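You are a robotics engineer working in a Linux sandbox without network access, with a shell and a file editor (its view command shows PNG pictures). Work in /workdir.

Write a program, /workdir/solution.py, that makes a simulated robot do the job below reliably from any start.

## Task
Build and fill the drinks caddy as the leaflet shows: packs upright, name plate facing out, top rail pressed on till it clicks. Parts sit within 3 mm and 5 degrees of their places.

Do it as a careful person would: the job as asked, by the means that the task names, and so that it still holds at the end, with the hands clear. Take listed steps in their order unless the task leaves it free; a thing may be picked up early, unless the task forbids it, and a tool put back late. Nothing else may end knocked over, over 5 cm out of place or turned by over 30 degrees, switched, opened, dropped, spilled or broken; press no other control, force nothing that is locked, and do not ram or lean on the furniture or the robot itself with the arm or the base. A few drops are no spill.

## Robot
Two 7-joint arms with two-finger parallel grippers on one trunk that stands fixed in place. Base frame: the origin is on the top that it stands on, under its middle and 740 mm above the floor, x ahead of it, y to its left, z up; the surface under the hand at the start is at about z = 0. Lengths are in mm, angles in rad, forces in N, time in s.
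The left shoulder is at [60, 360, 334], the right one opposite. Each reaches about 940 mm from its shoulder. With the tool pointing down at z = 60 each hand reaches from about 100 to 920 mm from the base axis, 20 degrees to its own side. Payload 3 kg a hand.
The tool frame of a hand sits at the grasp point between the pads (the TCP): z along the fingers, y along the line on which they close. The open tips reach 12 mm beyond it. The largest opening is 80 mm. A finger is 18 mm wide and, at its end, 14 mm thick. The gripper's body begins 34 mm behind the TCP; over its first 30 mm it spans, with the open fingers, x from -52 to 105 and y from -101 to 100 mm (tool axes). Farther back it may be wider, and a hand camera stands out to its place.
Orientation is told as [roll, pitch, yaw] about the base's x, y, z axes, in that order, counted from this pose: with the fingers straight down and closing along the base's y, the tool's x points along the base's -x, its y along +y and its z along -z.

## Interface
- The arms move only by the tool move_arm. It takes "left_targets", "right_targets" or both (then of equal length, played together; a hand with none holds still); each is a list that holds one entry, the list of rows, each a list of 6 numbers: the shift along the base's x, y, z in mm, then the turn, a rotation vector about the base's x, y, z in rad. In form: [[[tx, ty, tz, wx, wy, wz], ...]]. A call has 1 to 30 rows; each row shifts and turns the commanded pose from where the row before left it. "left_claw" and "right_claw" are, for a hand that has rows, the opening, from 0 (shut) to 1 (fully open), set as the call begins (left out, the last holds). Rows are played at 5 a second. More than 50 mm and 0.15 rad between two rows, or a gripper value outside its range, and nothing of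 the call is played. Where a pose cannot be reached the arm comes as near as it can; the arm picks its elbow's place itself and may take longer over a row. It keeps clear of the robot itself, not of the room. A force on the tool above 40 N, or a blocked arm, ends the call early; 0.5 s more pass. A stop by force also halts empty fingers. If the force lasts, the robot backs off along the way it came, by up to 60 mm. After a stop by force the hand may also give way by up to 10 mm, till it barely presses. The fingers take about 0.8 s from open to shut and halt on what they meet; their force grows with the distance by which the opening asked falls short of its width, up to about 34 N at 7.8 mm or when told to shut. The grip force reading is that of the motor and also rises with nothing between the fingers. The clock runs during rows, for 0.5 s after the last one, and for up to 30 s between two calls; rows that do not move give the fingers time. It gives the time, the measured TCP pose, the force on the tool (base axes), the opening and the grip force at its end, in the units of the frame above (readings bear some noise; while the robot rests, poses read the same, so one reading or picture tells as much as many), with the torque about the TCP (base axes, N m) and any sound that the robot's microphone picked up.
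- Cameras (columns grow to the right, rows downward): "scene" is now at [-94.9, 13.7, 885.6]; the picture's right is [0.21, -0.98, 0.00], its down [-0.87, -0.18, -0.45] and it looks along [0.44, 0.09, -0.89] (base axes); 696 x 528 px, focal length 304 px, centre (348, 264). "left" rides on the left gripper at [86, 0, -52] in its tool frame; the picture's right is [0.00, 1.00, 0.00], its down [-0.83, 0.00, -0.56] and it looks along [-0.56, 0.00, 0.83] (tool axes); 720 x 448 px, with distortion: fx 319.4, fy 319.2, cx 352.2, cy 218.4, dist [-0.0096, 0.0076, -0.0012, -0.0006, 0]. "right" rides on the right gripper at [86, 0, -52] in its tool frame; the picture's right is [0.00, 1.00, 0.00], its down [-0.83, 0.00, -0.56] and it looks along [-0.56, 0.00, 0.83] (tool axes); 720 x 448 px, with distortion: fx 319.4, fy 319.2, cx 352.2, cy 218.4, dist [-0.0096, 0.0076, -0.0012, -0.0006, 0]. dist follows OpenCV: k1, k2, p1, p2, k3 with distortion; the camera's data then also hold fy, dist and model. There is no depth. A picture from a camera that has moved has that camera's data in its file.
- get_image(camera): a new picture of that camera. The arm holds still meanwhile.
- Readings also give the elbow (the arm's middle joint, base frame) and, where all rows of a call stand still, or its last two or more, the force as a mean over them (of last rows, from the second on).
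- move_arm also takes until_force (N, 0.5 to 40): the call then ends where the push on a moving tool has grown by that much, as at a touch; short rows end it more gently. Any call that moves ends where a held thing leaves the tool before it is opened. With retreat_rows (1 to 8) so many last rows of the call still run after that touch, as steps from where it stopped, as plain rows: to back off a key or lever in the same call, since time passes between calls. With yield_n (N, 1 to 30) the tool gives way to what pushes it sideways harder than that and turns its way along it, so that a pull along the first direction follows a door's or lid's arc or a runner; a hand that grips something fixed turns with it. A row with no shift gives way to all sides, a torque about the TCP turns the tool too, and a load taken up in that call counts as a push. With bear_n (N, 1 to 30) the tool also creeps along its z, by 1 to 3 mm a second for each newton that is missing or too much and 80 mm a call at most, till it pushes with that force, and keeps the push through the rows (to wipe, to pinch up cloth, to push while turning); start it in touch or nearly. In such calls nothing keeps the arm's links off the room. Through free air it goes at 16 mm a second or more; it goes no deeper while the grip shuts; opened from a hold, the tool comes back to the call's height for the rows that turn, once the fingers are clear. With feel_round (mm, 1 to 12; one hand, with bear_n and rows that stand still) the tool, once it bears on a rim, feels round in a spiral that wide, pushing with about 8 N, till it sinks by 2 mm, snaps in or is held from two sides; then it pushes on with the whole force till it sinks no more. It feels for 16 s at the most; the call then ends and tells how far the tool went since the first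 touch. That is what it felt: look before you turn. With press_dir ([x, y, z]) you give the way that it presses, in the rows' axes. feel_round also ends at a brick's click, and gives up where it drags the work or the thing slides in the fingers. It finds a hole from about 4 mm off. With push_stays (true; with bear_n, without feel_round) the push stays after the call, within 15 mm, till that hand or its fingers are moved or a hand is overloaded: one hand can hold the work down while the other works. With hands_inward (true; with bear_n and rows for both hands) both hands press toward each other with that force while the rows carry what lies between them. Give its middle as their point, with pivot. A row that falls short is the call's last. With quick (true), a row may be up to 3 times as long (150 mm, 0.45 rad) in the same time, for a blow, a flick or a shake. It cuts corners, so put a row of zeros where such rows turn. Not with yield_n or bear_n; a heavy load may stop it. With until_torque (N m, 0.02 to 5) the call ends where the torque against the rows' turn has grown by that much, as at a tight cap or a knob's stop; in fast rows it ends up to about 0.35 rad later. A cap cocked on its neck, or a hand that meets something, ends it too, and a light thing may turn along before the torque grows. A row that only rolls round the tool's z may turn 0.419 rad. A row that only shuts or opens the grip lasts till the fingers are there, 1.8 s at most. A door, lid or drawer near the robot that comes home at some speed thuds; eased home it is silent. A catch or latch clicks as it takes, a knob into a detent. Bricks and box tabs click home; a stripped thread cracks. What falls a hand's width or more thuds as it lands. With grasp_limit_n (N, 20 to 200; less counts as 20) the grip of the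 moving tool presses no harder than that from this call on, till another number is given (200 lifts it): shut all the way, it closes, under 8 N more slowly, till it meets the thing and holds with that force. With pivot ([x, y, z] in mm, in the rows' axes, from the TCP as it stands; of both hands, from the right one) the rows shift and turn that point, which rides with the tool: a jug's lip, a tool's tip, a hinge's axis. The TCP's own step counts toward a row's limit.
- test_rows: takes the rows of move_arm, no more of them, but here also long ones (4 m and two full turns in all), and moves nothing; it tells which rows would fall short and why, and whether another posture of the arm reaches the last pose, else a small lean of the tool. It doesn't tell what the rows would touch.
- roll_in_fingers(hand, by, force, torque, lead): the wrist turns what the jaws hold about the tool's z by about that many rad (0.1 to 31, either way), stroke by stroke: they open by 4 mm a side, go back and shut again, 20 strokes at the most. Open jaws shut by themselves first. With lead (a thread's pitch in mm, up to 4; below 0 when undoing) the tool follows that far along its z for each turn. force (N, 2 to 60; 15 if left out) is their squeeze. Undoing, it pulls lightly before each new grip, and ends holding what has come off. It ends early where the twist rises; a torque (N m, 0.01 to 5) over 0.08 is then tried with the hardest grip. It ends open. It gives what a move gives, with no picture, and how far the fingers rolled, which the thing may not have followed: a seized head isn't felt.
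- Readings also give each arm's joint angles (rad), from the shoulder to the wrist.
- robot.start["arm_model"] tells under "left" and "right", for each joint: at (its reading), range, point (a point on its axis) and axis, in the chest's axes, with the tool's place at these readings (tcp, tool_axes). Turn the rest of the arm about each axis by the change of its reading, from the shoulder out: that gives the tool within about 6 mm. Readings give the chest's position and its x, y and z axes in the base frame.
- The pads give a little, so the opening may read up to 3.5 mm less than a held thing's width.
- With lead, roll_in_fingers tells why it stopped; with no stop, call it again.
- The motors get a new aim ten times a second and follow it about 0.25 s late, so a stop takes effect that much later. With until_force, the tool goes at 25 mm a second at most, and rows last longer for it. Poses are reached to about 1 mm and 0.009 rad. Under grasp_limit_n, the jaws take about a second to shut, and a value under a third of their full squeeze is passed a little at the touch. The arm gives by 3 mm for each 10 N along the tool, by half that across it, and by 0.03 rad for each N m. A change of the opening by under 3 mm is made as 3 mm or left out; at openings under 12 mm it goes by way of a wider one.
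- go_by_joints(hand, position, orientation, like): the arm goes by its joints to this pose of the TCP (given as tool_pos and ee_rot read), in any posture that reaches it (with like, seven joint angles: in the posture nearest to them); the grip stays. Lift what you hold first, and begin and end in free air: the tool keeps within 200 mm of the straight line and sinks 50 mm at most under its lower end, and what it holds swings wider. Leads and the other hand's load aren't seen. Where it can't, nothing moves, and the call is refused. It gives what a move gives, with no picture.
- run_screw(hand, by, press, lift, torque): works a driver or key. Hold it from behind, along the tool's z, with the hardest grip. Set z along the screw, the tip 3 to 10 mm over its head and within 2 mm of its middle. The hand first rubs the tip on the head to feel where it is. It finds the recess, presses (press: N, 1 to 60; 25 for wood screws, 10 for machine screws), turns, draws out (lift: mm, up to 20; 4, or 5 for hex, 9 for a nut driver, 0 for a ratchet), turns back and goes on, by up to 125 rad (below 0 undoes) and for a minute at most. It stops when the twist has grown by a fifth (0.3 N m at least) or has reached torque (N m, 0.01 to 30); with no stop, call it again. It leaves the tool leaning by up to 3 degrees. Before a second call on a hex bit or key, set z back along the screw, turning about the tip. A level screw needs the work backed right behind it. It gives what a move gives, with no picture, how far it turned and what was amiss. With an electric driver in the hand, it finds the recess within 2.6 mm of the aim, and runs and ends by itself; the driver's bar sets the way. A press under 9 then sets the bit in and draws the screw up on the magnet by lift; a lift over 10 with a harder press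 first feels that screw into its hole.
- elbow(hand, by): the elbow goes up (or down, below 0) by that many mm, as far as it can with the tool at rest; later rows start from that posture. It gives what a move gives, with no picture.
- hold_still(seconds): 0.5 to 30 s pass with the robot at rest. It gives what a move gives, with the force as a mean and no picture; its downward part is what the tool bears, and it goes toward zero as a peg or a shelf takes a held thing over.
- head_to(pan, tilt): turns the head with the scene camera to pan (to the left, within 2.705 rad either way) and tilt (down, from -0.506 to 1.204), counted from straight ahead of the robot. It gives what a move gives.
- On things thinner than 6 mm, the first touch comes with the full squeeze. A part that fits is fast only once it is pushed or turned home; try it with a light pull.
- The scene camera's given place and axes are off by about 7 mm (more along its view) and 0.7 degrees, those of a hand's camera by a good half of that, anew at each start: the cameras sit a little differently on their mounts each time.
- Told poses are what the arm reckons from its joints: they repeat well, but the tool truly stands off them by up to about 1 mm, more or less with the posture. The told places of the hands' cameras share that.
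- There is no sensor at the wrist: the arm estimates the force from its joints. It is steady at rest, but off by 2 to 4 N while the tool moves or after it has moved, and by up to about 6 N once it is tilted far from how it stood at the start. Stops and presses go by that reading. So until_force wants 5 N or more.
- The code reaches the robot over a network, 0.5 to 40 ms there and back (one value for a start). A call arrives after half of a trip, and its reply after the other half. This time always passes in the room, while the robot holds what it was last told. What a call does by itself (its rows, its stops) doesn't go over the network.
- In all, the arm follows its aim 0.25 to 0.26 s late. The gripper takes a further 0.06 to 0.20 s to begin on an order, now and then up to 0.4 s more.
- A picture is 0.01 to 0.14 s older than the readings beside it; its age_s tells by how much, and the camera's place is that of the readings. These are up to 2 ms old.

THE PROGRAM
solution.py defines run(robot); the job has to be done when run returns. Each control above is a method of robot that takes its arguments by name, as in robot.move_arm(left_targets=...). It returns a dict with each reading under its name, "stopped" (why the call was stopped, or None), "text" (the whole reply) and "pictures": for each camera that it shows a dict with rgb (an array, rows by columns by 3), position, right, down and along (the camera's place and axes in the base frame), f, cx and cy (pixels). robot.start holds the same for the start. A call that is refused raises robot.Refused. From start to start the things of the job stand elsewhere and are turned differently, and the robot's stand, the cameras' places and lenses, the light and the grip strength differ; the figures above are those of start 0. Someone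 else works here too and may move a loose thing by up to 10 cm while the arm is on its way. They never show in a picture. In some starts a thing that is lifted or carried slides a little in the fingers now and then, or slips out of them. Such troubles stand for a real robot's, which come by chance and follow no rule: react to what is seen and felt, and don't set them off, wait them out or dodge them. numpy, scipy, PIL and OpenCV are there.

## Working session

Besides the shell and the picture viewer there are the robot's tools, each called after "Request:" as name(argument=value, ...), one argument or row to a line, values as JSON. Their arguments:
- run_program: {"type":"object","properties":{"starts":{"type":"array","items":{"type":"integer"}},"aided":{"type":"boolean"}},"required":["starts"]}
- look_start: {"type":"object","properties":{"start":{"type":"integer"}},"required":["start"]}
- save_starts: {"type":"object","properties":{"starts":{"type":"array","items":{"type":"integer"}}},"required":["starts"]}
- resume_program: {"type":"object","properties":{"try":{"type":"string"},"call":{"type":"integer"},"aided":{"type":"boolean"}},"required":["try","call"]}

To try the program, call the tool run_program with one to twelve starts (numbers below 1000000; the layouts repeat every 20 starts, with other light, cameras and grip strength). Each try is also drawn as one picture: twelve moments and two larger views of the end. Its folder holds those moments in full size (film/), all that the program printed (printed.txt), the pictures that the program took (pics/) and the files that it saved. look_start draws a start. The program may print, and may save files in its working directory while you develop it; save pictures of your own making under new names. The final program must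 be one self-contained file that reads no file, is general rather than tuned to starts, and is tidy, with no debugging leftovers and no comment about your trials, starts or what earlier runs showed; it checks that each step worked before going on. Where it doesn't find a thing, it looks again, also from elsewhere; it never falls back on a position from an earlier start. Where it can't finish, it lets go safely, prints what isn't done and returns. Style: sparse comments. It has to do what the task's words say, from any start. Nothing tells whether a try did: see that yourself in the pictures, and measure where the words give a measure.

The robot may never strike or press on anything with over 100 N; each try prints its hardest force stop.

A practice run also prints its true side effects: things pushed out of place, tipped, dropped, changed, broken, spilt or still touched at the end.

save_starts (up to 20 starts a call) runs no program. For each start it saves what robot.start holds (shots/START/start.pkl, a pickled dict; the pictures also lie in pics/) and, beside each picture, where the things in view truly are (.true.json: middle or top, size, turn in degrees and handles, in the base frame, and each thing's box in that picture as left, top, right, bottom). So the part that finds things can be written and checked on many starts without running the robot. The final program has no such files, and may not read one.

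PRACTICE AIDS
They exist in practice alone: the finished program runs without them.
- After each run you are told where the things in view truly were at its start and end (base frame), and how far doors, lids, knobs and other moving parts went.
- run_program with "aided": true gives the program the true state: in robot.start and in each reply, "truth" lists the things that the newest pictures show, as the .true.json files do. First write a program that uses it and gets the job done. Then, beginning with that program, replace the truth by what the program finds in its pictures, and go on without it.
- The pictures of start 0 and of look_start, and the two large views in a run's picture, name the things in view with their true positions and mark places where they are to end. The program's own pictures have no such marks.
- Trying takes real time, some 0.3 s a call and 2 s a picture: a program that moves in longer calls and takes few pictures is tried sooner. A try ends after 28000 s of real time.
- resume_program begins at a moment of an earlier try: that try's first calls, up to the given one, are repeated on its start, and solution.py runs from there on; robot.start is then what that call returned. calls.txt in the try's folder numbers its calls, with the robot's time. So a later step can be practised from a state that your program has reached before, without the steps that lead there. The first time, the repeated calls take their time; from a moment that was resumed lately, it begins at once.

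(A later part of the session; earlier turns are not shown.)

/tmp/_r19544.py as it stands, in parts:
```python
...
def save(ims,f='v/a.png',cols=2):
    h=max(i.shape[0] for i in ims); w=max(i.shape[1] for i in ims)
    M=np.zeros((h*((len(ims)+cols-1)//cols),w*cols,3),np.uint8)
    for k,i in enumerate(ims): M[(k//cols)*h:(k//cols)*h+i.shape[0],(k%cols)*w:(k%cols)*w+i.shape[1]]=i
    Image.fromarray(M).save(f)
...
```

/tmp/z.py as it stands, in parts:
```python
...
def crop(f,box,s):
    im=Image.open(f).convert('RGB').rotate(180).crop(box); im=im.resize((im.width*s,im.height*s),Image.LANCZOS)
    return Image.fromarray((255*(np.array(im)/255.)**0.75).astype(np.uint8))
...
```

Request:
run_program(
  starts=[210,211,212,213,214,215,216,217,218,219],
)

```text
start 210: the program ran to its end; ended at 890 s after 425 calls; force stops 0; side effects: none; picture: runs/035_start210/film.png
truly, at the start (base frame, mm): caddy base middle [300.0, 209.0, 9.0], turned -177.0 degrees; long side middle [238.0, 485.0, 37.0], turned -90.0 degrees; long side middle [303.0, 485.0, 37.0], turned -90.0 degrees; thick middle wall middle [373.0, 485.0, 44.0], turned -90.0 degrees; dark divider middle [226.0, -55.0, 33.0], turned 0.0 degrees; dark divider middle [226.0, -195.0, 33.0], turned 0.0 degrees; dark divider middle [272.0, -55.0, 33.0], turned 0.0 degrees; dark divider middle [272.0, -195.0, 33.0], turned 0.0 degrees; dark divider middle [318.0, -55.0, 33.0], turned 0.0 degrees; name plate middle [318.0, -195.0, 27.0], turned -90.0 degrees; orange drink pack middle [446.0, -89.0, 51.0], turned -90.0 degrees; cocoa drink pack middle [380.0, -161.0, 51.0], turned -90.0 degrees; lemon drink pack middle [446.0, -233.0, 51.0], turned -90.0 degrees; mint drink pack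 middle [379.0, -4.0, 51.0], turned -27.0 degrees; berry drink pack middle [380.0, -233.0, 51.0], turned -90.0 degrees; coffee drink pack middle [446.0, -161.0, 51.0], turned -90.0 degrees
truly, at the end (base frame, mm): caddy base middle [298.0, 208.0, 9.0], turned -177.0 degrees; long side middle [300.0, 168.0, 37.0], turned -177.0 degrees; long side middle [295.0, 249.0, 37.0], turned -176.0 degrees; thick middle wall middle [298.0, 209.0, 44.0], turned -177.0 degrees; dark divider middle [298.0, 208.0, 41.0], turned 3.0 degrees; dark divider middle [354.0, 211.0, 41.0], turned -177.0 degrees; dark divider middle [242.0, 205.0, 41.0], turned 3.0 degrees; dark divider middle [410.0, 215.0, 41.0], turned 3.0 degrees; dark divider middle [186.0, 201.0, 41.0], turned 3.0 degrees; name plate middle [294.0, 270.0, 27.0], turned -177.0 degrees; orange drink pack middle [381.0, 235.0, 59.0], turned 3.0 degrees; cocoa drink pack middle [324.0, 233.0, 59.0], turned 4.0 degrees; lemon drink pack middle [269.0, 229.0, 59.0], turned 3.0 degrees; mint drink pack middle [213.0, 226.0, 59.0], turned 4.0 degrees; berry drink pack middle [384.0, 191.0, 59.0], turned -177.0 degrees; coffee drink pack middle [327.0, 186.0, 59.0], turned 4.0 degrees

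start 211: the program ran to its end; ended at 933 s after 429 calls; force stops 0; side effects: none; picture: runs/035_start211/film.png
truly, at the start (base frame, mm): caddy base middle [318.0, 184.0, 9.0], turned -96.0 degrees; long side middle [238.0, 485.0, 37.0], turned -90.0 degrees; long side middle [303.0, 485.0, 37.0], turned -90.0 degrees; thick middle wall middle [373.0, 485.0, 44.0], turned -90.0 degrees; dark divider middle [223.0, -57.0, 33.0], turned -1.0 degrees; dark divider middle [222.0, -197.0, 33.0], turned -1.0 degrees; dark divider middle [269.0, -57.0, 33.0], turned -1.0 degrees; dark divider middle [268.0, -197.0, 33.0], turned -1.0 degrees; dark divider middle [315.0, -57.0, 33.0], turned -1.0 degrees; name plate middle [314.0, -197.0, 27.0], turned -91.0 degrees; orange drink pack middle [460.0, -49.0, 51.0], turned 81.0 degrees; cocoa drink pack middle [376.0, -164.0, 51.0], turned -91.0 degrees; lemon drink pack middle [459.0, -260.0, 51.0], turned -177.0 degrees; mint drink pack middle [378.0, -20.0, 51.0], turned -91.0 degrees; berry drink pack middle [392.0, -242.0, 51.0], turned 100.0 degrees; coffee drink pack middle [442.0, -165.0, 51.0], turned -91.0 degrees
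truly, at the end (base frame, mm): caddy base middle [318.0, 184.0, 9.0], turned -96.0 degrees; long side middle [359.0, 181.0, 37.0], turned 84.0 degrees; long side middle [278.0, 189.0, 37.0], turned 84.0 degrees; thick middle wall middle [318.0, 185.0, 44.0], turned 84.0 degrees; dark divider middle [307.0, 74.0, 41.0], turned -96.0 degrees; dark divider middle [325.0, 241.0, 41.0], turned -96.0 degrees; dark divider middle [313.0, 130.0, 41.0], turned -96.0 degrees; dark divider middle [330.0, 297.0, 41.0], turned -96.0 degrees; dark divider middle [319.0, 185.0, 41.0], turned -96.0 degrees; name plate middle [257.0, 190.0, 27.0], turned -96.0 degrees; orange drink pack middle [305.0, 271.0, 59.0], turned 84.0 degrees; cocoa drink pack middle [300.0, 215.0, 59.0], turned 84.0 degrees; lemon drink pack middle [292.0, 159.0, 59.0], turned -96.0 degrees; mint drink pack middle [288.0, 103.0, 59.0], turned -96.0 degrees; berry drink pack middle [351.0, 267.0, 59.0], turned -96.0 degrees; coffee drink pack middle [345.0, 211.0, 59.0], turned -96.0 degrees

start 212: the program ran to its end; ended at 1077 s after 504 calls; force stops 0; side effects: none; picture: runs/035_start212/film.png
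truly, at the start (base frame, mm): caddy base middle [236.0, 184.0, 9.0], turned -161.0 degrees; long side middle [225.0, 508.0, 37.0], turned -96.0 degrees; long side middle [289.0, 502.0, 37.0], turned -96.0 degrees; thick middle wall middle [359.0, 495.0, 44.0], turned -96.0 degrees; dark divider middle [226.0, -55.0, 33.0], turned 0.0 degrees; dark divider middle [226.0, -195.0, 33.0], turned 0.0 degrees; dark divider middle [272.0, -55.0, 33.0], turned 0.0 degrees; dark divider middle [272.0, -195.0, 33.0], turned 0.0 degrees; dark divider middle [318.0, -55.0, 33.0], turned 0.0 degrees; name plate middle [318.0, -195.0, 27.0], turned -90.0 degrees; orange drink pack middle [537.0, -61.0, 15.0], turned -67.0 degrees; cocoa drink pack middle [380.0, -161.0, 51.0], turned -90.0 degrees; lemon drink pack middle [448.0, -330.0, 23.0], turned 68.0 degrees; mint drink pack middle [399.0, -7.0, 51.0], turned 75.0 degrees; berry drink pack middle [380.0, -233.0, 51.0], turned -90.0 degrees; coffee drink pack middle [465.0, -178.0, 51.0], turned 2.0 degrees
truly, at the end (base frame, mm): caddy base middle [237.0, 185.0, 9.0], turned -161.0 degrees; long side middle [223.0, 224.0, 37.0], turned -161.0 degrees; long side middle [249.0, 147.0, 37.0], turned -161.0 degrees; thick middle wall middle [237.0, 185.0, 44.0], turned -161.0 degrees; dark divider middle [290.0, 203.0, 41.0], turned 19.0 degrees; dark divider middle [343.0, 222.0, 41.0], turned -161.0 degrees; dark divider middle [184.0, 167.0, 41.0], turned 19.0 degrees; dark divider middle [237.0, 185.0, 41.0], turned -161.0 degrees; dark divider middle [131.0, 148.0, 41.0], turned 19.0 degrees; name plate middle [217.0, 243.0, 27.0], turned -161.0 degrees; orange drink pack middle [308.0, 233.0, 59.0], turned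 -161.0 degrees; cocoa drink pack middle [256.0, 215.0, 59.0], turned 19.0 degrees; lemon drink pack middle [200.0, 199.0, 59.0], turned 19.0 degrees; mint drink pack middle [150.0, 180.0, 59.0], turned 19.0 degrees; berry drink pack middle [324.0, 191.0, 59.0], turned 19.0 degrees; coffee drink pack middle [270.0, 172.0, 59.0], turned 19.0 degrees
Trying again: it slipped out of the fingers

start 213: the program ran to its end; ended at 2521 s after 1134 calls; force stops 12, the hardest at 48 N; side effects: none; picture: runs/035_start213/film.png
truly, at the start (base frame, mm): caddy base middle [293.0, 187.0, 9.0], turned 6.0 degrees; long side middle [230.0, 497.0, 37.0], turned -95.0 degrees; long side middle [294.0, 492.0, 37.0], turned -95.0 degrees; thick middle wall middle [364.0, 486.0, 44.0], turned -95.0 degrees; dark divider middle [226.0, -55.0, 33.0], turned 0.0 degrees; dark divider middle [226.0, -195.0, 33.0], turned 0.0 degrees; dark divider middle [272.0, -55.0, 33.0], turned 0.0 degrees; dark divider middle [272.0, -195.0, 33.0], turned 0.0 degrees; dark divider middle [318.0, -55.0, 33.0], turned 0.0 degrees; name plate middle [318.0, -195.0, 27.0], turned -90.0 degrees; orange drink pack middle [271.0, 74.0, 22.0], turned 12.0 degrees; cocoa drink pack middle [380.0, -141.0, 51.0], turned 176.0 degrees; lemon drink pack middle [446.0, -233.0, 51.0], turned -90.0 degrees; mint drink pack middle [407.0, 10.0, 51.0], turned 92.0 degrees; berry drink pack middle [390.0, -247.0, 51.0], turned 43.0 degrees; coffee drink pack middle [375.0, -67.0, 51.0], turned 158.0 degrees
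truly, at the end (base frame, mm): caddy base middle [297.0, 178.0, 9.0], turned 10.0 degrees; long side middle [290.0, 218.0, 37.0], turned -170.0 degrees; long side middle [305.0, 133.0, 37.0], turned -170.0 degrees; thick middle wall middle [298.0, 174.0, 45.0], turned -170.0 degrees; dark divider middle [298.0, 171.0, 53.0], turned 10.0 degrees; dark divider middle [354.0, 181.0, 53.0], turned -170.0 degrees; dark divider middle [188.0, 152.0, 53.0], turned -170.0 degrees; dark divider middle [409.0, 190.0, 53.0], turned 10.0 degrees; dark divider middle [243.0, 161.0, 53.0], turned 10.0 degrees; orange drink pack middle [542.0, 593.0, 13.0], turned 47.0 degrees; cocoa drink pack middle [287.0, 68.0, 22.0], turned -171.0 degrees; lemon drink pack middle [328.0, 156.0, 59.0], turned 10.0 degrees; mint drink pack middle [567.0, -200.0, 41.0], turned -45.0 degrees; berry drink pack middle [211.0, 184.0, 59.0], turned -170.0 degrees; coffee drink pack middle [266.0, 196.0, 59.0], turned -170.0 degrees; chai drink pack middle [320.0, 203.0, 59.0], turned 10.0 degrees
Trying again: it may have slid in the fingers
Trying again: it slipped out of the fingers
Trying again: the base is not to be found
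Trying again: it slipped out of the fingers
Trying again: it does not sit in its place
Trying again: it may have slid in the fingers
Trying again: the caddy is not as it was
Trying again: it slipped out of the fingers
Trying again: it stopped 50 mm above its place
Trying again: it stopped 51 mm above its place
Trying again: it stopped 51 mm above its place
Trying again: it stopped 53 mm above its place
Trying again: something is in its way
Trying again: it may have slid in the fingers
Trying again: the mint would not go in
Trying again: it stopped 58 mm above its place
Trying again: it stopped 51 mm above its place
Giving up: it stopped 51 mm above its place
Not done: mint, top rail

start 214: the program ran to its end; ended at 923 s after 434 calls; force stops 0; side effects: none; picture: runs/035_start214/film.png
truly, at the start (base frame, mm): caddy base middle [298.0, 180.0, 9.0], turned -88.0 degrees; long side middle [238.0, 485.0, 37.0], turned -90.0 degrees; long side middle [303.0, 485.0, 37.0], turned -90.0 degrees; thick middle wall middle [373.0, 485.0, 44.0], turned -90.0 degrees; dark divider middle [226.0, -55.0, 33.0], turned 0.0 degrees; dark divider middle [226.0, -195.0, 33.0], turned 0.0 degrees; dark divider middle [272.0, -55.0, 33.0], turned 0.0 degrees; dark divider middle [272.0, -195.0, 33.0], turned 0.0 degrees; dark divider middle [318.0, -55.0, 33.0], turned 0.0 degrees; name plate middle [318.0, -195.0, 27.0], turned -90.0 degrees; orange drink pack middle [466.0, -189.0, 51.0], turned -65.0 degrees; cocoa drink pack middle [412.0, -150.0, 51.0], turned -94.0 degrees; lemon drink pack middle [468.0, -252.0, 51.0], turned 25.0 degrees; mint drink pack middle [380.0, -17.0, 51.0], turned -90.0 degrees; berry drink pack middle [408.0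, -255.0, 51.0], turned 104.0 degrees; coffee drink pack middle [419.0, 47.0, 41.0], turned 91.0 degrees
truly, at the end (base frame, mm): caddy base middle [298.0, 182.0, 9.0], turned -88.0 degrees; long side middle [339.0, 183.0, 37.0], turned 92.0 degrees; long side middle [257.0, 181.0, 37.0], turned 92.0 degrees; thick middle wall middle [298.0, 182.0, 44.0], turned 92.0 degrees; dark divider middle [298.0, 182.0, 41.0], turned -88.0 degrees; dark divider middle [296.0, 238.0, 41.0], turned -88.0 degrees; dark divider middle [302.0, 70.0, 41.0], turned -88.0 degrees; dark divider middle [295.0, 294.0, 41.0], turned -88.0 degrees; dark divider middle [300.0, 126.0, 41.0], turned -88.0 degrees; name plate middle [237.0, 179.0, 27.0], turned -88.0 degrees; orange drink pack middle [273.0, 265.0, 59.0], turned -88.0 degrees; cocoa drink pack middle [274.0, 209.0, 59.0], turned -88.0 degrees; lemon drink pack middle [276.0, 153.0, 59.0], turned -88.0 degrees; mint drink pack middle [278.0, 97.0, 59.0], turned -88.0 degrees; berry drink pack middle [319.0, 265.0, 59.0], turned -88.0 degrees; coffee drink pack middle [320.0, 210.0, 59.0], turned 92.0 degrees
Trying again: it may have slid in the fingers

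start 215: the program ran to its end; ended at 1164 s after 529 calls; force stops 0; side effects: none; picture: runs/035_start215/film.png
truly, at the start (base frame, mm): caddy base middle [293.0, 180.0, 9.0], turned -90.0 degrees; long side middle [231.0, 506.0, 37.0], turned -91.0 degrees; long side middle [296.0, 505.0, 37.0], turned -91.0 degrees; thick middle wall middle [366.0, 504.0, 44.0], turned -91.0 degrees; dark divider middle [226.0, -55.0, 33.0], turned 0.0 degrees; dark divider middle [226.0, -195.0, 33.0], turned 0.0 degrees; dark divider middle [272.0, -55.0, 33.0], turned 0.0 degrees; dark divider middle [272.0, -195.0, 33.0], turned 0.0 degrees; dark divider middle [318.0, -55.0, 33.0], turned 0.0 degrees; name plate middle [318.0, -195.0, 27.0], turned -90.0 degrees; orange drink pack middle [446.0, -89.0, 51.0], turned -90.0 degrees; cocoa drink pack middle [367.0, -95.0, 51.0], turned -4.0 degrees; lemon drink pack middle [446.0, -233.0, 51.0], turned -90.0 degrees; mint drink pack middle [366.0, -24.0, 51.0], turned -25.0 degrees; berry drink pack middle [380.0, -233.0, 51.0], turned -90.0 degrees; coffee drink pack middle [358.0, -153.0, 51.0], turned -3.0 degrees
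truly, at the end (base frame, mm): caddy base middle [293.0, 181.0, 9.0], turned -90.0 degrees; long side middle [334.0, 181.0, 37.0], turned 90.0 degrees; long side middle [252.0, 181.0, 37.0], turned 90.0 degrees; thick middle wall middle [293.0, 180.0, 44.0], turned 90.0 degrees; dark divider middle [293.0, 293.0, 41.0], turned -90.0 degrees; dark divider middle [294.0, 181.0, 41.0], turned -90.0 degrees; dark divider middle [293.0, 237.0, 41.0], turned -90.0 degrees; dark divider middle [294.0, 125.0, 41.0], turned -90.0 degrees; dark divider middle [294.0, 69.0, 41.0], turned -90.0 degrees; name plate middle [232.0, 180.0, 27.0], turned -90.0 degrees; orange drink pack middle [270.0, 265.0, 59.0], turned -90.0 degrees; cocoa drink pack middle [271.0, 209.0, 59.0], turned -90.0 degrees; lemon drink pack middle [269.0, 152.0, 59.0], turned -90.0 degrees; mint drink pack middle [271.0, 96.0, 59.0], turned -90.0 degrees; berry drink pack middle [316.0, 266.0, 59.0], turned 90.0 degrees; coffee drink pack middle [316.0, 209.0, 59.0], turned -90.0 degrees
Trying again: it slipped out of the fingers
Trying again: it does not sit in its place
Trying again: it slipped out of the fingers

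start 216: the program ran to its end; ended at 1697 s after 735 calls; force stops 0; side effects: none; picture: runs/035_start216/film.png
truly, at the start (base frame, mm): caddy base middle [274.0, 189.0, 9.0], turned -165.0 degrees; long side middle [224.0, 507.0, 37.0], turned -85.0 degrees; long side middle [289.0, 512.0, 37.0], turned -85.0 degrees; thick middle wall middle [359.0, 519.0, 44.0], turned -85.0 degrees; dark divider middle [222.0, -61.0, 33.0], turned 2.0 degrees; dark divider middle [227.0, -200.0, 33.0], turned 2.0 degrees; dark divider middle [268.0, -59.0, 33.0], turned 2.0 degrees; dark divider middle [273.0, -199.0, 33.0], turned 2.0 degrees; dark divider middle [314.0, -57.0, 33.0], turned 2.0 degrees; name plate middle [319.0, -197.0, 27.0], turned -88.0 degrees; orange drink pack middle [443.0, -87.0, 51.0], turned -88.0 degrees; cocoa drink pack middle [369.0, -201.0, 51.0], turned 171.0 degrees; lemon drink pack middle [544.0, -210.0, 23.0], turned 117.0 degrees; mint drink pack middle [375.0, -17.0, 51.0], turned -88.0 degrees; berry drink pack middle [396.0, -261.0, 51.0], turned -89.0 degrees; coffee drink pack middle [445.0, -159.0, 51.0], turned -88.0 degrees
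truly, at the end (base frame, mm): caddy base middle [271.0, 174.0, 9.0], turned -171.0 degrees; long side middle [277.0, 134.0, 37.0], turned -171.0 degrees; long side middle [264.0, 215.0, 37.0], turned -171.0 degrees; thick middle wall middle [271.0, 174.0, 44.0], turned 9.0 degrees; dark divider middle [381.0, 191.0, 41.0], turned 9.0 degrees; dark divider middle [326.0, 182.0, 41.0], turned -171.0 degrees; dark divider middle [215.0, 165.0, 41.0], turned 9.0 degrees; dark divider middle [271.0, 174.0, 41.0], turned -171.0 degrees; dark divider middle [160.0, 157.0, 41.0], turned 9.0 degrees; name plate middle [262.0, 234.0, 27.0], turned -171.0 degrees; orange drink pack middle [350.0, 210.0, 59.0], turned -171.0 degrees; cocoa drink pack middle [295.0, 201.0, 59.0], turned -172.0 degrees; lemon drink pack middle [240.0, 192.0, 59.0], turned 8.0 degrees; mint drink pack middle [185.0, 183.0, 59.0], turned -171.0 degrees; berry drink pack middle [358.0, 164.0, 59.0], turned -171.0 degrees; coffee drink pack middle [301.0, 156.0, 59.0], turned -171.0 degrees
Trying again: it slipped out of the fingers
Trying again: it slipped out of the fingers
Trying again: the caddy is not as it was
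Trying again: it may have slid in the fingers
Trying again: it slipped out of the fingers
Trying again: it slipped out of the fingers

start 217: the program ran to its end; ended at 1021 s after 476 calls; force stops 0; side effects: none; picture: runs/035_start217/film.png
truly, at the start (base frame, mm): caddy base middle [298.0, 159.0, 9.0], turned 179.0 degrees; long side middle [231.0, 469.0, 37.0], turned -89.0 degrees; long side middle [296.0, 470.0, 37.0], turned -89.0 degrees; thick middle wall middle [366.0, 472.0, 44.0], turned -89.0 degrees; dark divider middle [226.0, -55.0, 33.0], turned 0.0 degrees; dark divider middle [226.0, -195.0, 33.0], turned 0.0 degrees; dark divider middle [272.0, -55.0, 33.0], turned 0.0 degrees; dark divider middle [272.0, -195.0, 33.0], turned 0.0 degrees; dark divider middle [318.0, -55.0, 33.0], turned 0.0 degrees; name plate middle [318.0, -195.0, 27.0], turned -90.0 degrees; orange drink pack middle [446.0, -89.0, 51.0], turned -90.0 degrees; cocoa drink pack middle [380.0, -161.0, 51.0], turned -90.0 degrees; lemon drink pack middle [501.0, -329.0, 13.0], turned -160.0 degrees; mint drink pack middle [365.0, -22.0, 51.0], turned -31.0 degrees; berry drink pack middle [369.0, -264.0, 51.0], turned 134.0 degrees; coffee drink pack middle [446.0, -161.0, 51.0], turned -90.0 degrees
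truly, at the end (base frame, mm): caddy base middle [297.0, 159.0, 9.0], turned 179.0 degrees; long side middle [297.0, 118.0, 37.0], turned 179.0 degrees; long side middle [298.0, 200.0, 37.0], turned 179.0 degrees; thick middle wall middle [298.0, 159.0, 44.0], turned 179.0 degrees; dark divider middle [297.0, 159.0, 41.0], turned 0.0 degrees; dark divider middle [409.0, 158.0, 41.0], turned 0.0 degrees; dark divider middle [242.0, 160.0, 41.0], turned 0.0 degrees; dark divider middle [353.0, 159.0, 41.0], turned 0.0 degrees; dark divider middle [185.0, 160.0, 41.0], turned 0.0 degrees; name plate middle [297.0, 220.0, 27.0], turned 179.0 degrees; orange drink pack middle [382.0, 183.0, 59.0], turned 0.0 degrees; cocoa drink pack middle [327.0, 181.0, 59.0], turned 0.0 degrees; lemon drink pack middle [268.0, 182.0, 59.0], turned 178.0 degrees; mint drink pack middle [214.0, 183.0, 59.0], turned 0.0 degrees; berry drink pack middle [382.0, 135.0, 59.0], turned 180.0 degrees; coffee drink pack middle [324.0, 136.0, 59.0], turned 180.0 degrees
Trying again: it slipped out of the fingers

start 218: the program ran to its end; ended at 1936 s after 884 calls; force stops 0; side effects: none; picture: runs/035_start218/film.png
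truly, at the start (base frame, mm): caddy base middle [258.0, 92.0, 9.0], turned -31.0 degrees; long side middle [231.0, 388.0, 37.0], turned -86.0 degrees; long side middle [296.0, 392.0, 37.0], turned -86.0 degrees; thick middle wall middle [366.0, 396.0, 44.0], turned -86.0 degrees; dark divider middle [226.0, -155.0, 33.0], turned 0.0 degrees; dark divider middle [226.0, -295.0, 33.0], turned 0.0 degrees; dark divider middle [272.0, -155.0, 33.0], turned 0.0 degrees; dark divider middle [272.0, -295.0, 33.0], turned 0.0 degrees; dark divider middle [318.0, -155.0, 33.0], turned 0.0 degrees; name plate middle [318.0, -295.0, 27.0], turned -90.0 degrees; orange drink pack middle [446.0, -189.0, 51.0], turned -90.0 degrees; cocoa drink pack middle [380.0, -261.0, 51.0], turned -90.0 degrees; lemon drink pack middle [444.0, -437.0, 23.0], turned 75.0 degrees; mint drink pack middle [403.0, -93.0, 51.0], turned 80.0 degrees; berry drink pack middle [380.0, -333.0, 51.0], turned -90.0 degrees; coffee drink pack middle [531.0, -295.0, 13.0], turned 67.0 degrees
truly, at the end (base frame, mm): caddy base middle [323.0, 125.0, 9.0], turned -13.0 degrees; long side middle [314.0, 87.0, 40.0], turned 169.0 degrees; long side middle [338.0, 184.0, 31.0], turned 166.0 degrees; thick middle wall middle [328.0, 139.0, 46.0], turned 167.0 degrees; dark divider middle [337.0, 177.0, 75.0], turned -13.0 degrees; dark divider middle [391.0, 164.0, 75.0], turned -13.0 degrees; dark divider middle [228.0, 203.0, 75.0], turned 167.0 degrees; dark divider middle [445.0, 151.0, 75.0], turned -13.0 degrees; dark divider middle [282.0, 190.0, 75.0], turned -13.0 degrees; name plate middle [307.0, 63.0, 27.0], turned -13.0 degrees; orange drink pack middle [244.0, 141.0, 58.0], turned 166.0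 degrees; cocoa drink pack middle [299.0, 128.0, 58.0], turned -14.0 degrees; lemon drink pack middle [498.0, 603.0, 23.0], turned -156.0 degrees; mint drink pack middle [597.0, -596.0, 23.0], turned 136.0 degrees; berry drink pack middle [259.0, 205.0, 50.0], turned -13.0 degrees; coffee drink pack middle [313.0, 191.0, 50.0], turned -13.0 degrees
Trying again: it slipped out of the fingers
Trying again: it may have slid in the fingers
Trying again: it slipped out of the fingers
Trying again: the base is not to be found
Trying again: the base is not to be found
Trying again: the base is not to be found
Trying again: the base is not to be found
Trying again: the base is not to be found
Trying again: it slipped out of the fingers
Trying again: the base is not to be found
Trying again: the base is not to be found
Trying again: the base is not to be found
Trying again: the base is not to be found
Trying again: the base is not to be found
Trying again: the base is not to be found
Trying again: the base is not to be found
Giving up: the base is not to be found
Not done: mint, top rail

start 219: the program ran to its end; ended at 1506 s after 461 calls; force stops 0; side effects: none; picture: runs/035_start219/film.png
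truly, at the start (base frame, mm): caddy base middle [305.0, 182.0, 9.0], turned 83.0 degrees; long side middle [233.0, 485.0, 37.0], turned -87.0 degrees; long side middle [298.0, 488.0, 37.0], turned -87.0 degrees; thick middle wall middle [368.0, 491.0, 44.0], turned -87.0 degrees; dark divider middle [226.0, -55.0, 33.0], turned 0.0 degrees; dark divider middle [226.0, -195.0, 33.0], turned 0.0 degrees; dark divider middle [272.0, -55.0, 33.0], turned 0.0 degrees; dark divider middle [272.0, -195.0, 33.0], turned 0.0 degrees; dark divider middle [318.0, -55.0, 33.0], turned 0.0 degrees; name plate middle [318.0, -195.0, 27.0], turned -90.0 degrees; orange drink pack middle [380.0, -81.0, 51.0], turned -2.0 degrees; cocoa drink pack middle [380.0, -161.0, 51.0], turned -90.0 degrees; lemon drink pack middle [433.0, -331.0, 23.0], turned 86.0 degrees; mint drink pack middle [380.0, -17.0, 51.0], turned -90.0 degrees; berry drink pack middle [376.0, -258.0, 51.0], turned -59.0 degrees; coffee drink pack middle [446.0, -161.0, 51.0], turned -90.0 degrees
truly, at the end (base frame, mm): caddy base middle [305.0, 182.0, 9.0], turned 83.0 degrees; long side middle [221.0, 200.0, 14.0], turned -97.0 degrees; long side middle [264.0, 188.0, 37.0], turned 83.0 degrees; thick middle wall middle [368.0, 491.0, 44.0], turned -87.0 degrees; dark divider middle [226.0, -55.0, 33.0], turned 0.0 degrees; dark divider middle [226.0, -195.0, 33.0], turned 0.0 degrees; dark divider middle [272.0, -55.0, 33.0], turned 0.0 degrees; dark divider middle [272.0, -195.0, 33.0], turned 0.0 degrees; dark divider middle [318.0, -55.0, 33.0], turned 0.0 degrees; name plate middle [365.0, 175.0, 27.0], turned 84.0 degrees; orange drink pack middle [380.0, -81.0, 51.0], turned -2.0 degrees;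 cocoa drink pack middle [380.0, -161.0, 51.0], turned -90.0 degrees; lemon drink pack middle [433.0, -331.0, 23.0], turned 86.0 degrees; mint drink pack middle [380.0, -17.0, 51.0], turned -90.0 degrees; berry drink pack middle [363.0, -327.0, 13.0], turned 3.0 degrees; coffee drink pack middle [446.0, -161.0, 51.0], turned -90.0 degrees
Trying again: it slipped out of the fingers
Trying again: it slipped out of the fingers
Trying again: it does not sit in its place
Trying again: the long side lay where no grip suited it
Trying again: the long side lay where no grip suited it
Trying again: the long side lay where no grip suited it
Trying again: the long side lay where no grip suited it
Trying again: the long side lay where no grip suited it
Trying again: the long side lay where no grip suited it
Trying again: the long side lay where no grip suited it
Trying again: the long side lay where no grip suited it
Trying again: the long side lay where no grip suited it
Trying again: the long side lay where no grip suited it
Trying again: the long side lay where no grip suited it
Trying again: the long side lay where no grip suited it
Trying again: the long side lay where no grip suited it
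Trying again: the long side lay where no grip suited it
Trying again: the long side lay where no grip suited it
Trying again: the long side lay where no grip suited it
Trying again: the long side lay where no grip suited it
Trying again: the long side lay where no grip suited it
Trying again: the long side lay where no grip suited it
Trying again: the long side lay where no grip suited it
Giving up: the long side lay where no grip suited it
Not done: long side, middle wall, divider, divider, divider, divider, divider, berry, coffee, chai, malt, orange, cocoa, lemon, mint, top rail
```

```bash
cd /workdir; ls runs | grep 035; cmp solution.py dev/bak/solution_1531.py && echo same; for s in 210 211 212 213 214 215 216 217 218 219; do echo "== $s"; tail -n 12 runs/035_start$s/printed.txt; done
```

```text
035_start210
035_start211
035_start212
035_start213
035_start214
035_start215
035_start216
035_start217
035_start218
035_start219
same
== 210
== 211
== 212
Trying again: it slipped out of the fingers
== 213
Trying again: it slipped out of the fingers
Trying again: it stopped 50 mm above its place
Trying again: it stopped 51 mm above its place
Trying again: it stopped 51 mm above its place
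Trying again: it stopped 53 mm above its place
Trying again: something is in its way
Trying again: it may have slid in the fingers
Trying again: the mint would not go in
Trying again: it stopped 58 mm above its place
Trying again: it stopped 51 mm above its place
Giving up: it stopped 51 mm above its place
Not done: mint, top rail
== 214
Trying again: it may have slid in the fingers
== 215
Trying again: it slipped out of the fingers
Trying again: it does not sit in its place
Trying again: it slipped out of the fingers
== 216
Trying again: it slipped out of the fingers
Trying again: it slipped out of the fingers
Trying again: the caddy is not as it was
Trying again: it may have slid in the fingers
Trying again: it slipped out of the fingers
Trying again: it slipped out of the fingers
== 217
Trying again: it slipped out of the fingers
== 218
Trying again: the base is not to be found
Trying again: the base is not to be found
Trying again: it slipped out of the fingers
Trying again: the base is not to be found
Trying again: the base is not to be found
Trying again: the base is not to be found
Trying again: the base is not to be found
Trying again: the base is not to be found
Trying again: the base is not to be found
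Trying again: the base is not to be found
Giving up: the base is not to be found
Not done: mint, top rail
== 219
Trying again: the long side lay where no grip suited it
Trying again: the long side lay where no grip suited it
Trying again: the long side lay where no grip suited it
Trying again: the long side lay where no grip suited it
Trying again: the long side lay where no grip suited it
Trying again: the long side lay where no grip suited it
Trying again: the long side lay where no grip suited it
Trying again: the long side lay where no grip suited it
Trying again: the long side lay where no grip suited it
Trying again: the long side lay where no grip suited it
Giving up: the long side lay where no grip suited it
Not done: long side, middle wall, divider, divider, divider, divider, divider, berry, coffee, chai, malt, orange, cocoa, lemon, mint, top rail
```

View /workdir/runs/035_start213/film.png

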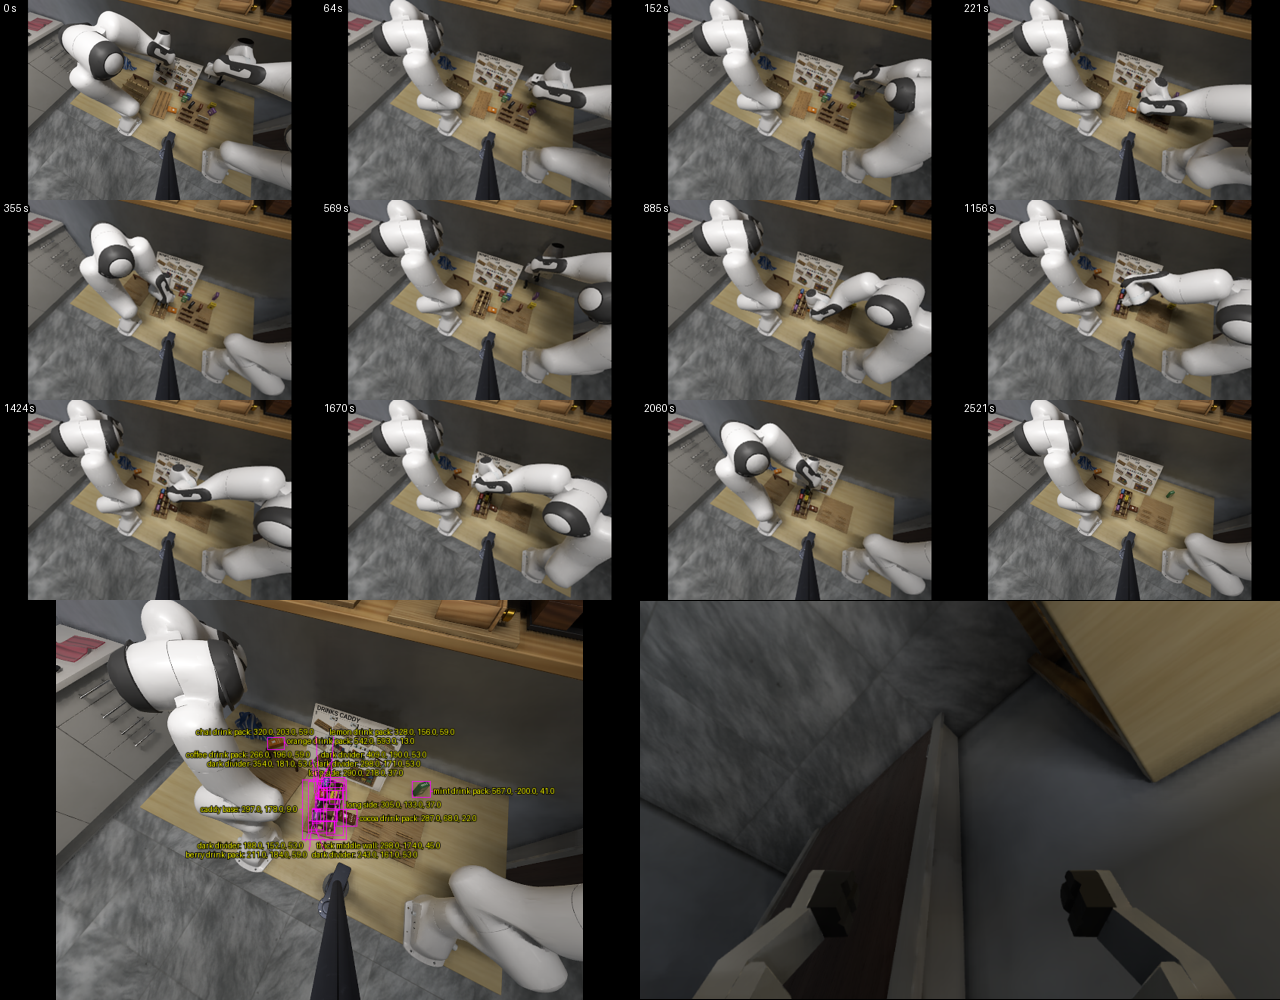

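View /workdir/runs/035_start218/film.png

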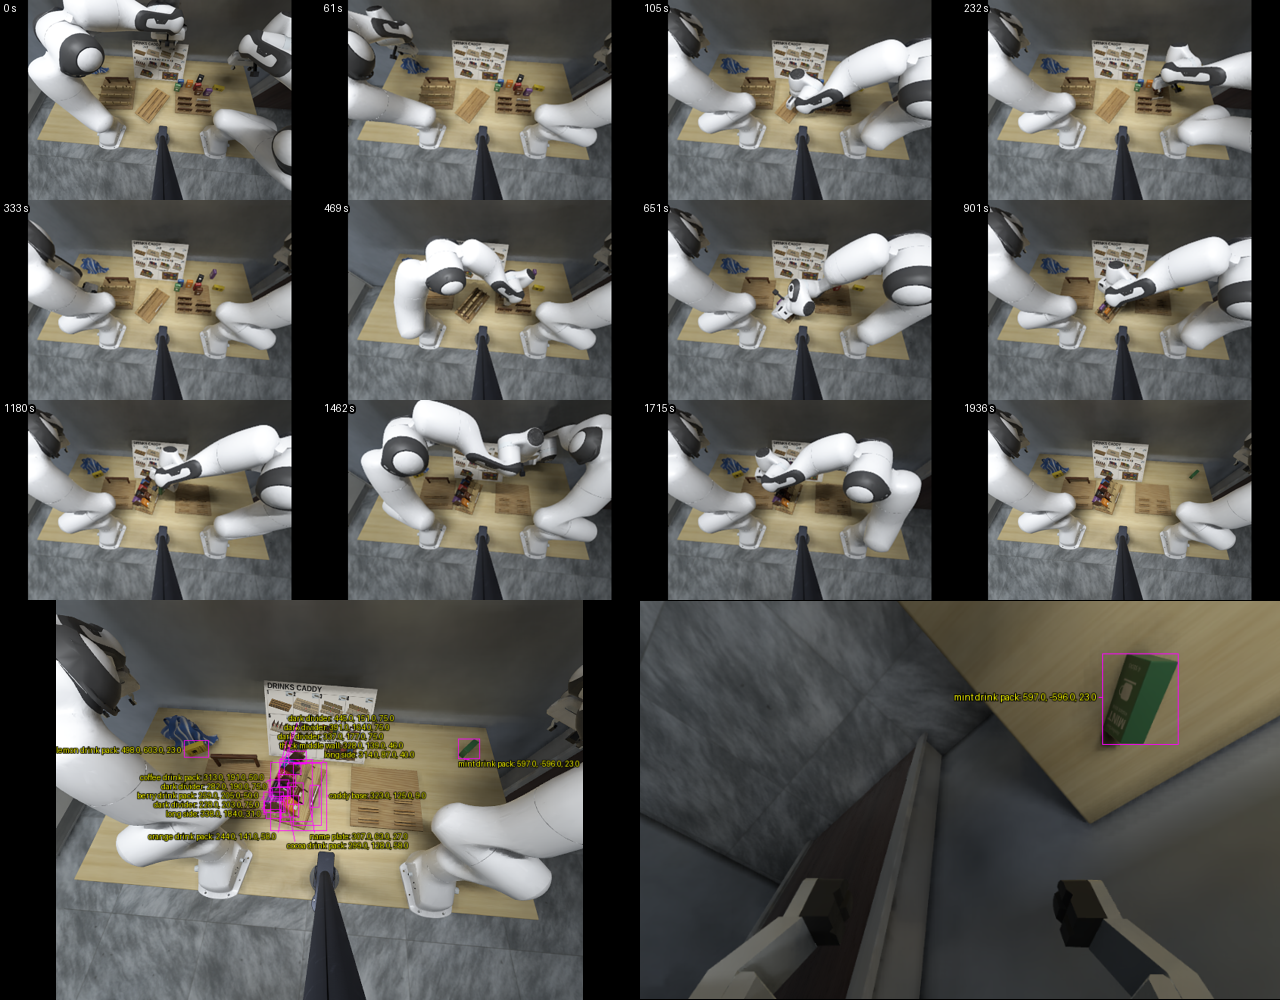

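View /workdir/runs/035_start219/film.png

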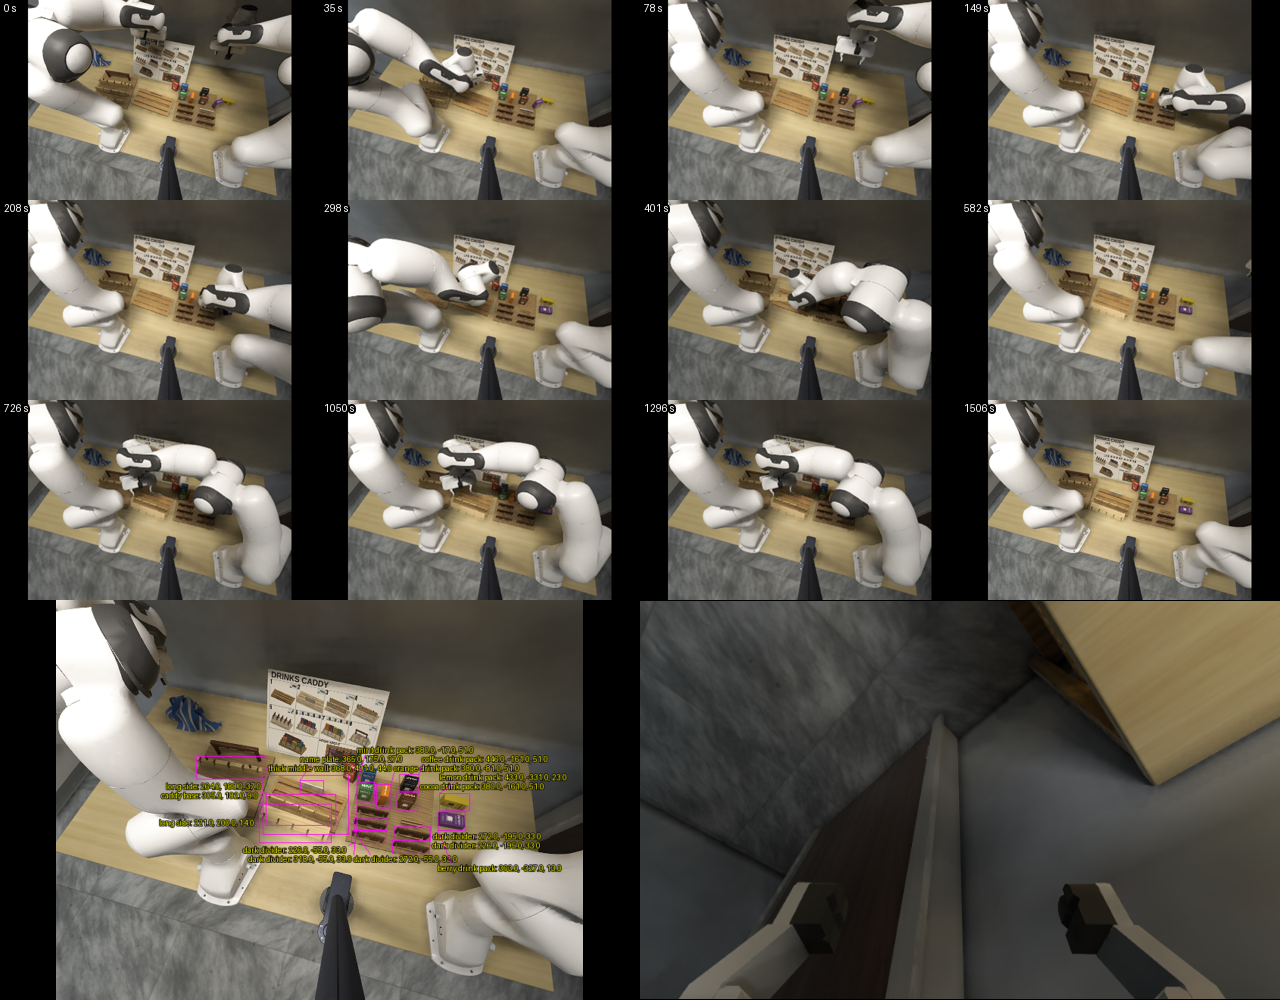

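View /workdir/runs/035_start216/film.png

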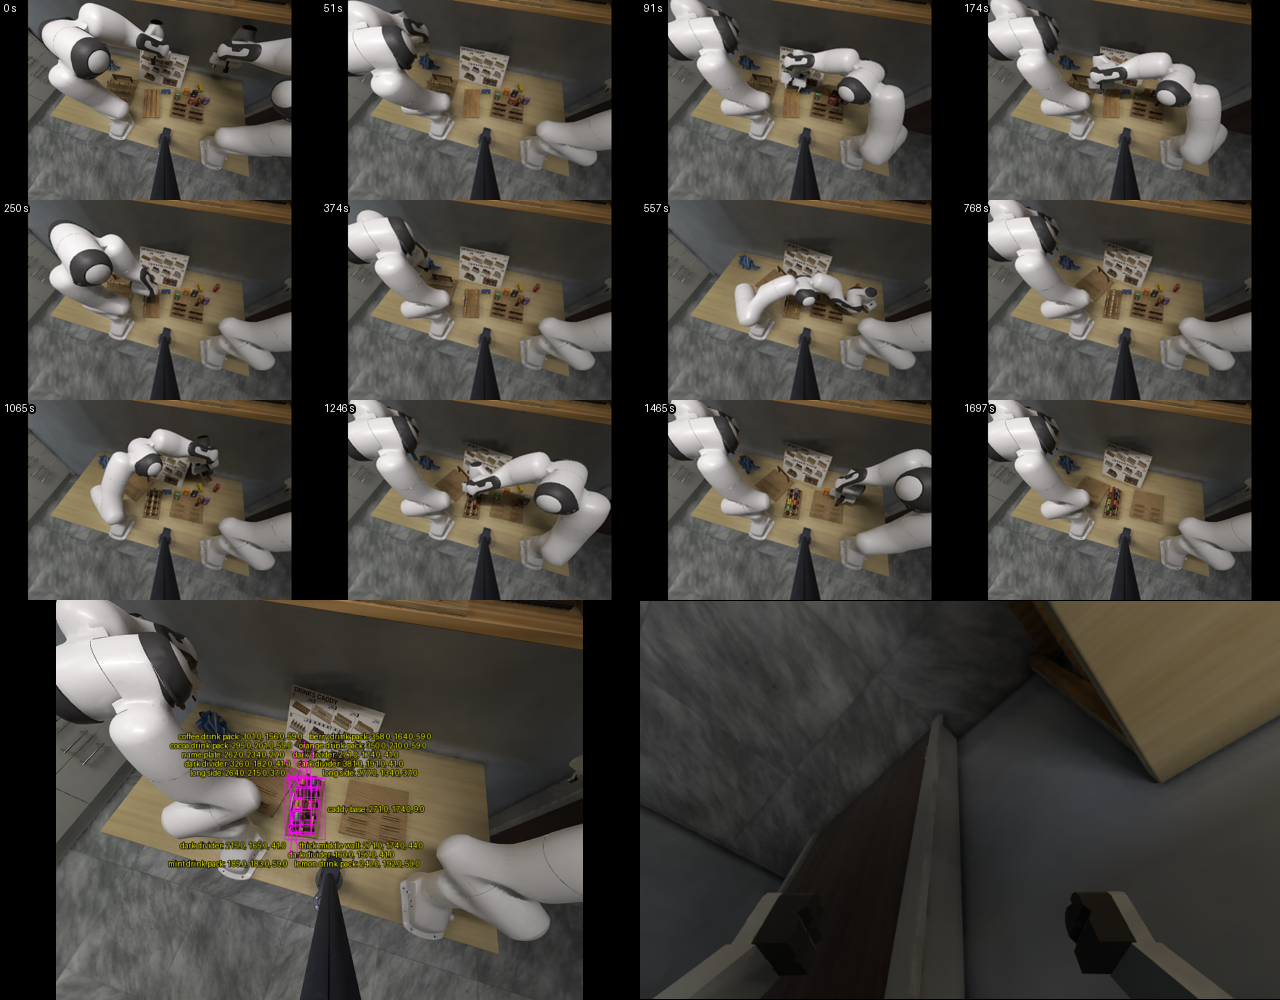

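```bash
cd /workdir; for s in 210 211 212 214 215 216 217; do echo "== $s"; ls runs/035_start$s | tr '\n' ' '; echo; ls runs/035_start$s/pics | grep png | tail -n 5 | tr '\n' ' '; echo; grep -i -n "click" runs/035_start$s/calls.txt | tail -n 3 | cut -c1-220; tail -n 3 runs/035_start$s/calls.txt | cut -c1-200; done; ls runs/035_start216/film
```

```text
== 210
calls.txt film film.png pics printed.txt solution.py 
438_right.png 440_right.png 446_left.png 454_left.png 466_left.png 
423 887.3 s move_arm
424 889.1 s go_by_joints
425 889.8 s move_arm
== 211
calls.txt film film.png pics printed.txt solution.py 
445_right.png 447_right.png 454_left.png 461_left.png 469_left.png 
427 931.1 s move_arm
428 932.5 s go_by_joints
429 933.3 s move_arm
== 212
calls.txt film film.png pics printed.txt solution.py 
526_right.png 528_right.png 534_left.png 541_left.png 549_left.png 
502 1075.1 s move_arm
503 1076.5 s go_by_joints
504 1077.3 s move_arm
== 214
calls.txt film film.png pics printed.txt solution.py 
454_right.png 456_right.png 462_left.png 469_left.png 478_left.png 
432 918.6 s move_arm
433 918.6 s get_image
434 922.9 s move_arm
== 215
calls.txt film film.png pics printed.txt solution.py 
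552_right.png 554_right.png 560_left.png 567_left.png 576_left.png 
527 1161.8 s move_arm
528 1163.3 s go_by_joints
529 1164.0 s move_arm
== 216
calls.txt film film.png pics printed.txt solution.py 
764_left.png 769_left.png 771_left.png 777_left.png 788_left.png 
733 1694.4 s move_arm
734 1695.9 s go_by_joints
735 1696.6 s move_arm
== 217
calls.txt film film.png pics printed.txt solution.py 
498_right.png 500_right.png 505_left.png 511_left.png 521_left.png 
474 1018.6 s move_arm
475 1020.1 s go_by_joints
476 1020.9 s move_arm
00_0s.png
01_51s.png
02_91s.png
03_174s.png
04_250s.png
05_374s.png
06_557s.png
07_768s.png
08_1065s.png
09_1246s.png
10_1465s.png
11_1697s.png
```

```bash
cd /workdir; python3 - <<'E'
import glob
from PIL import Image, ImageDraw
tiles=[]
for s in (210,211,212,214,215,216,217):
    p=sorted(glob.glob(f'runs/035_start{s}/pics/*.png'))[-1]
    im=Image.open(p).convert('RGB'); ImageDraw.Draw(im).text((5,5),str(s),fill=(255,255,0)); tiles.append(im.resize((720,448)))
W=Image.new('RGB',(1440,448*4))
for i,t in enumerate(tiles): W.paste(t,((i%2)*720,(i//2)*448))
W.save('/tmp/ends.png')
fs=['00_0s','05_374s','06_557s','07_768s','10_1465s','11_1697s']
ims=[Image.open(f'runs/035_start216/film/{f}.png').convert('RGB') for f in fs]
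w,h=ims[0].size
W=Image.new('RGB',(1500,1000))
for i,im in enumerate(ims):
    W.paste(im.crop((int(w*.22),int(h*.25),int(w*.62),int(h*.72))).resize((500,500),Image.LANCZOS),((i%3)*500,(i//3)*500))
W.save('/tmp/tray216.png')
E
grep -n -i "click" solution.py | head -20
```

```text
994:        self.clicks, self.pads = 0, np.eye(4)
1008:        self.clicks += "click" in self.text or "snap" in self.text
2381:        """Pushes the rail home; it has to be heard to click."""
2382:        clicks = arm.clicks
2386:            if arm.clicks > clicks:
2389:        raise Trouble("it did not click")
```

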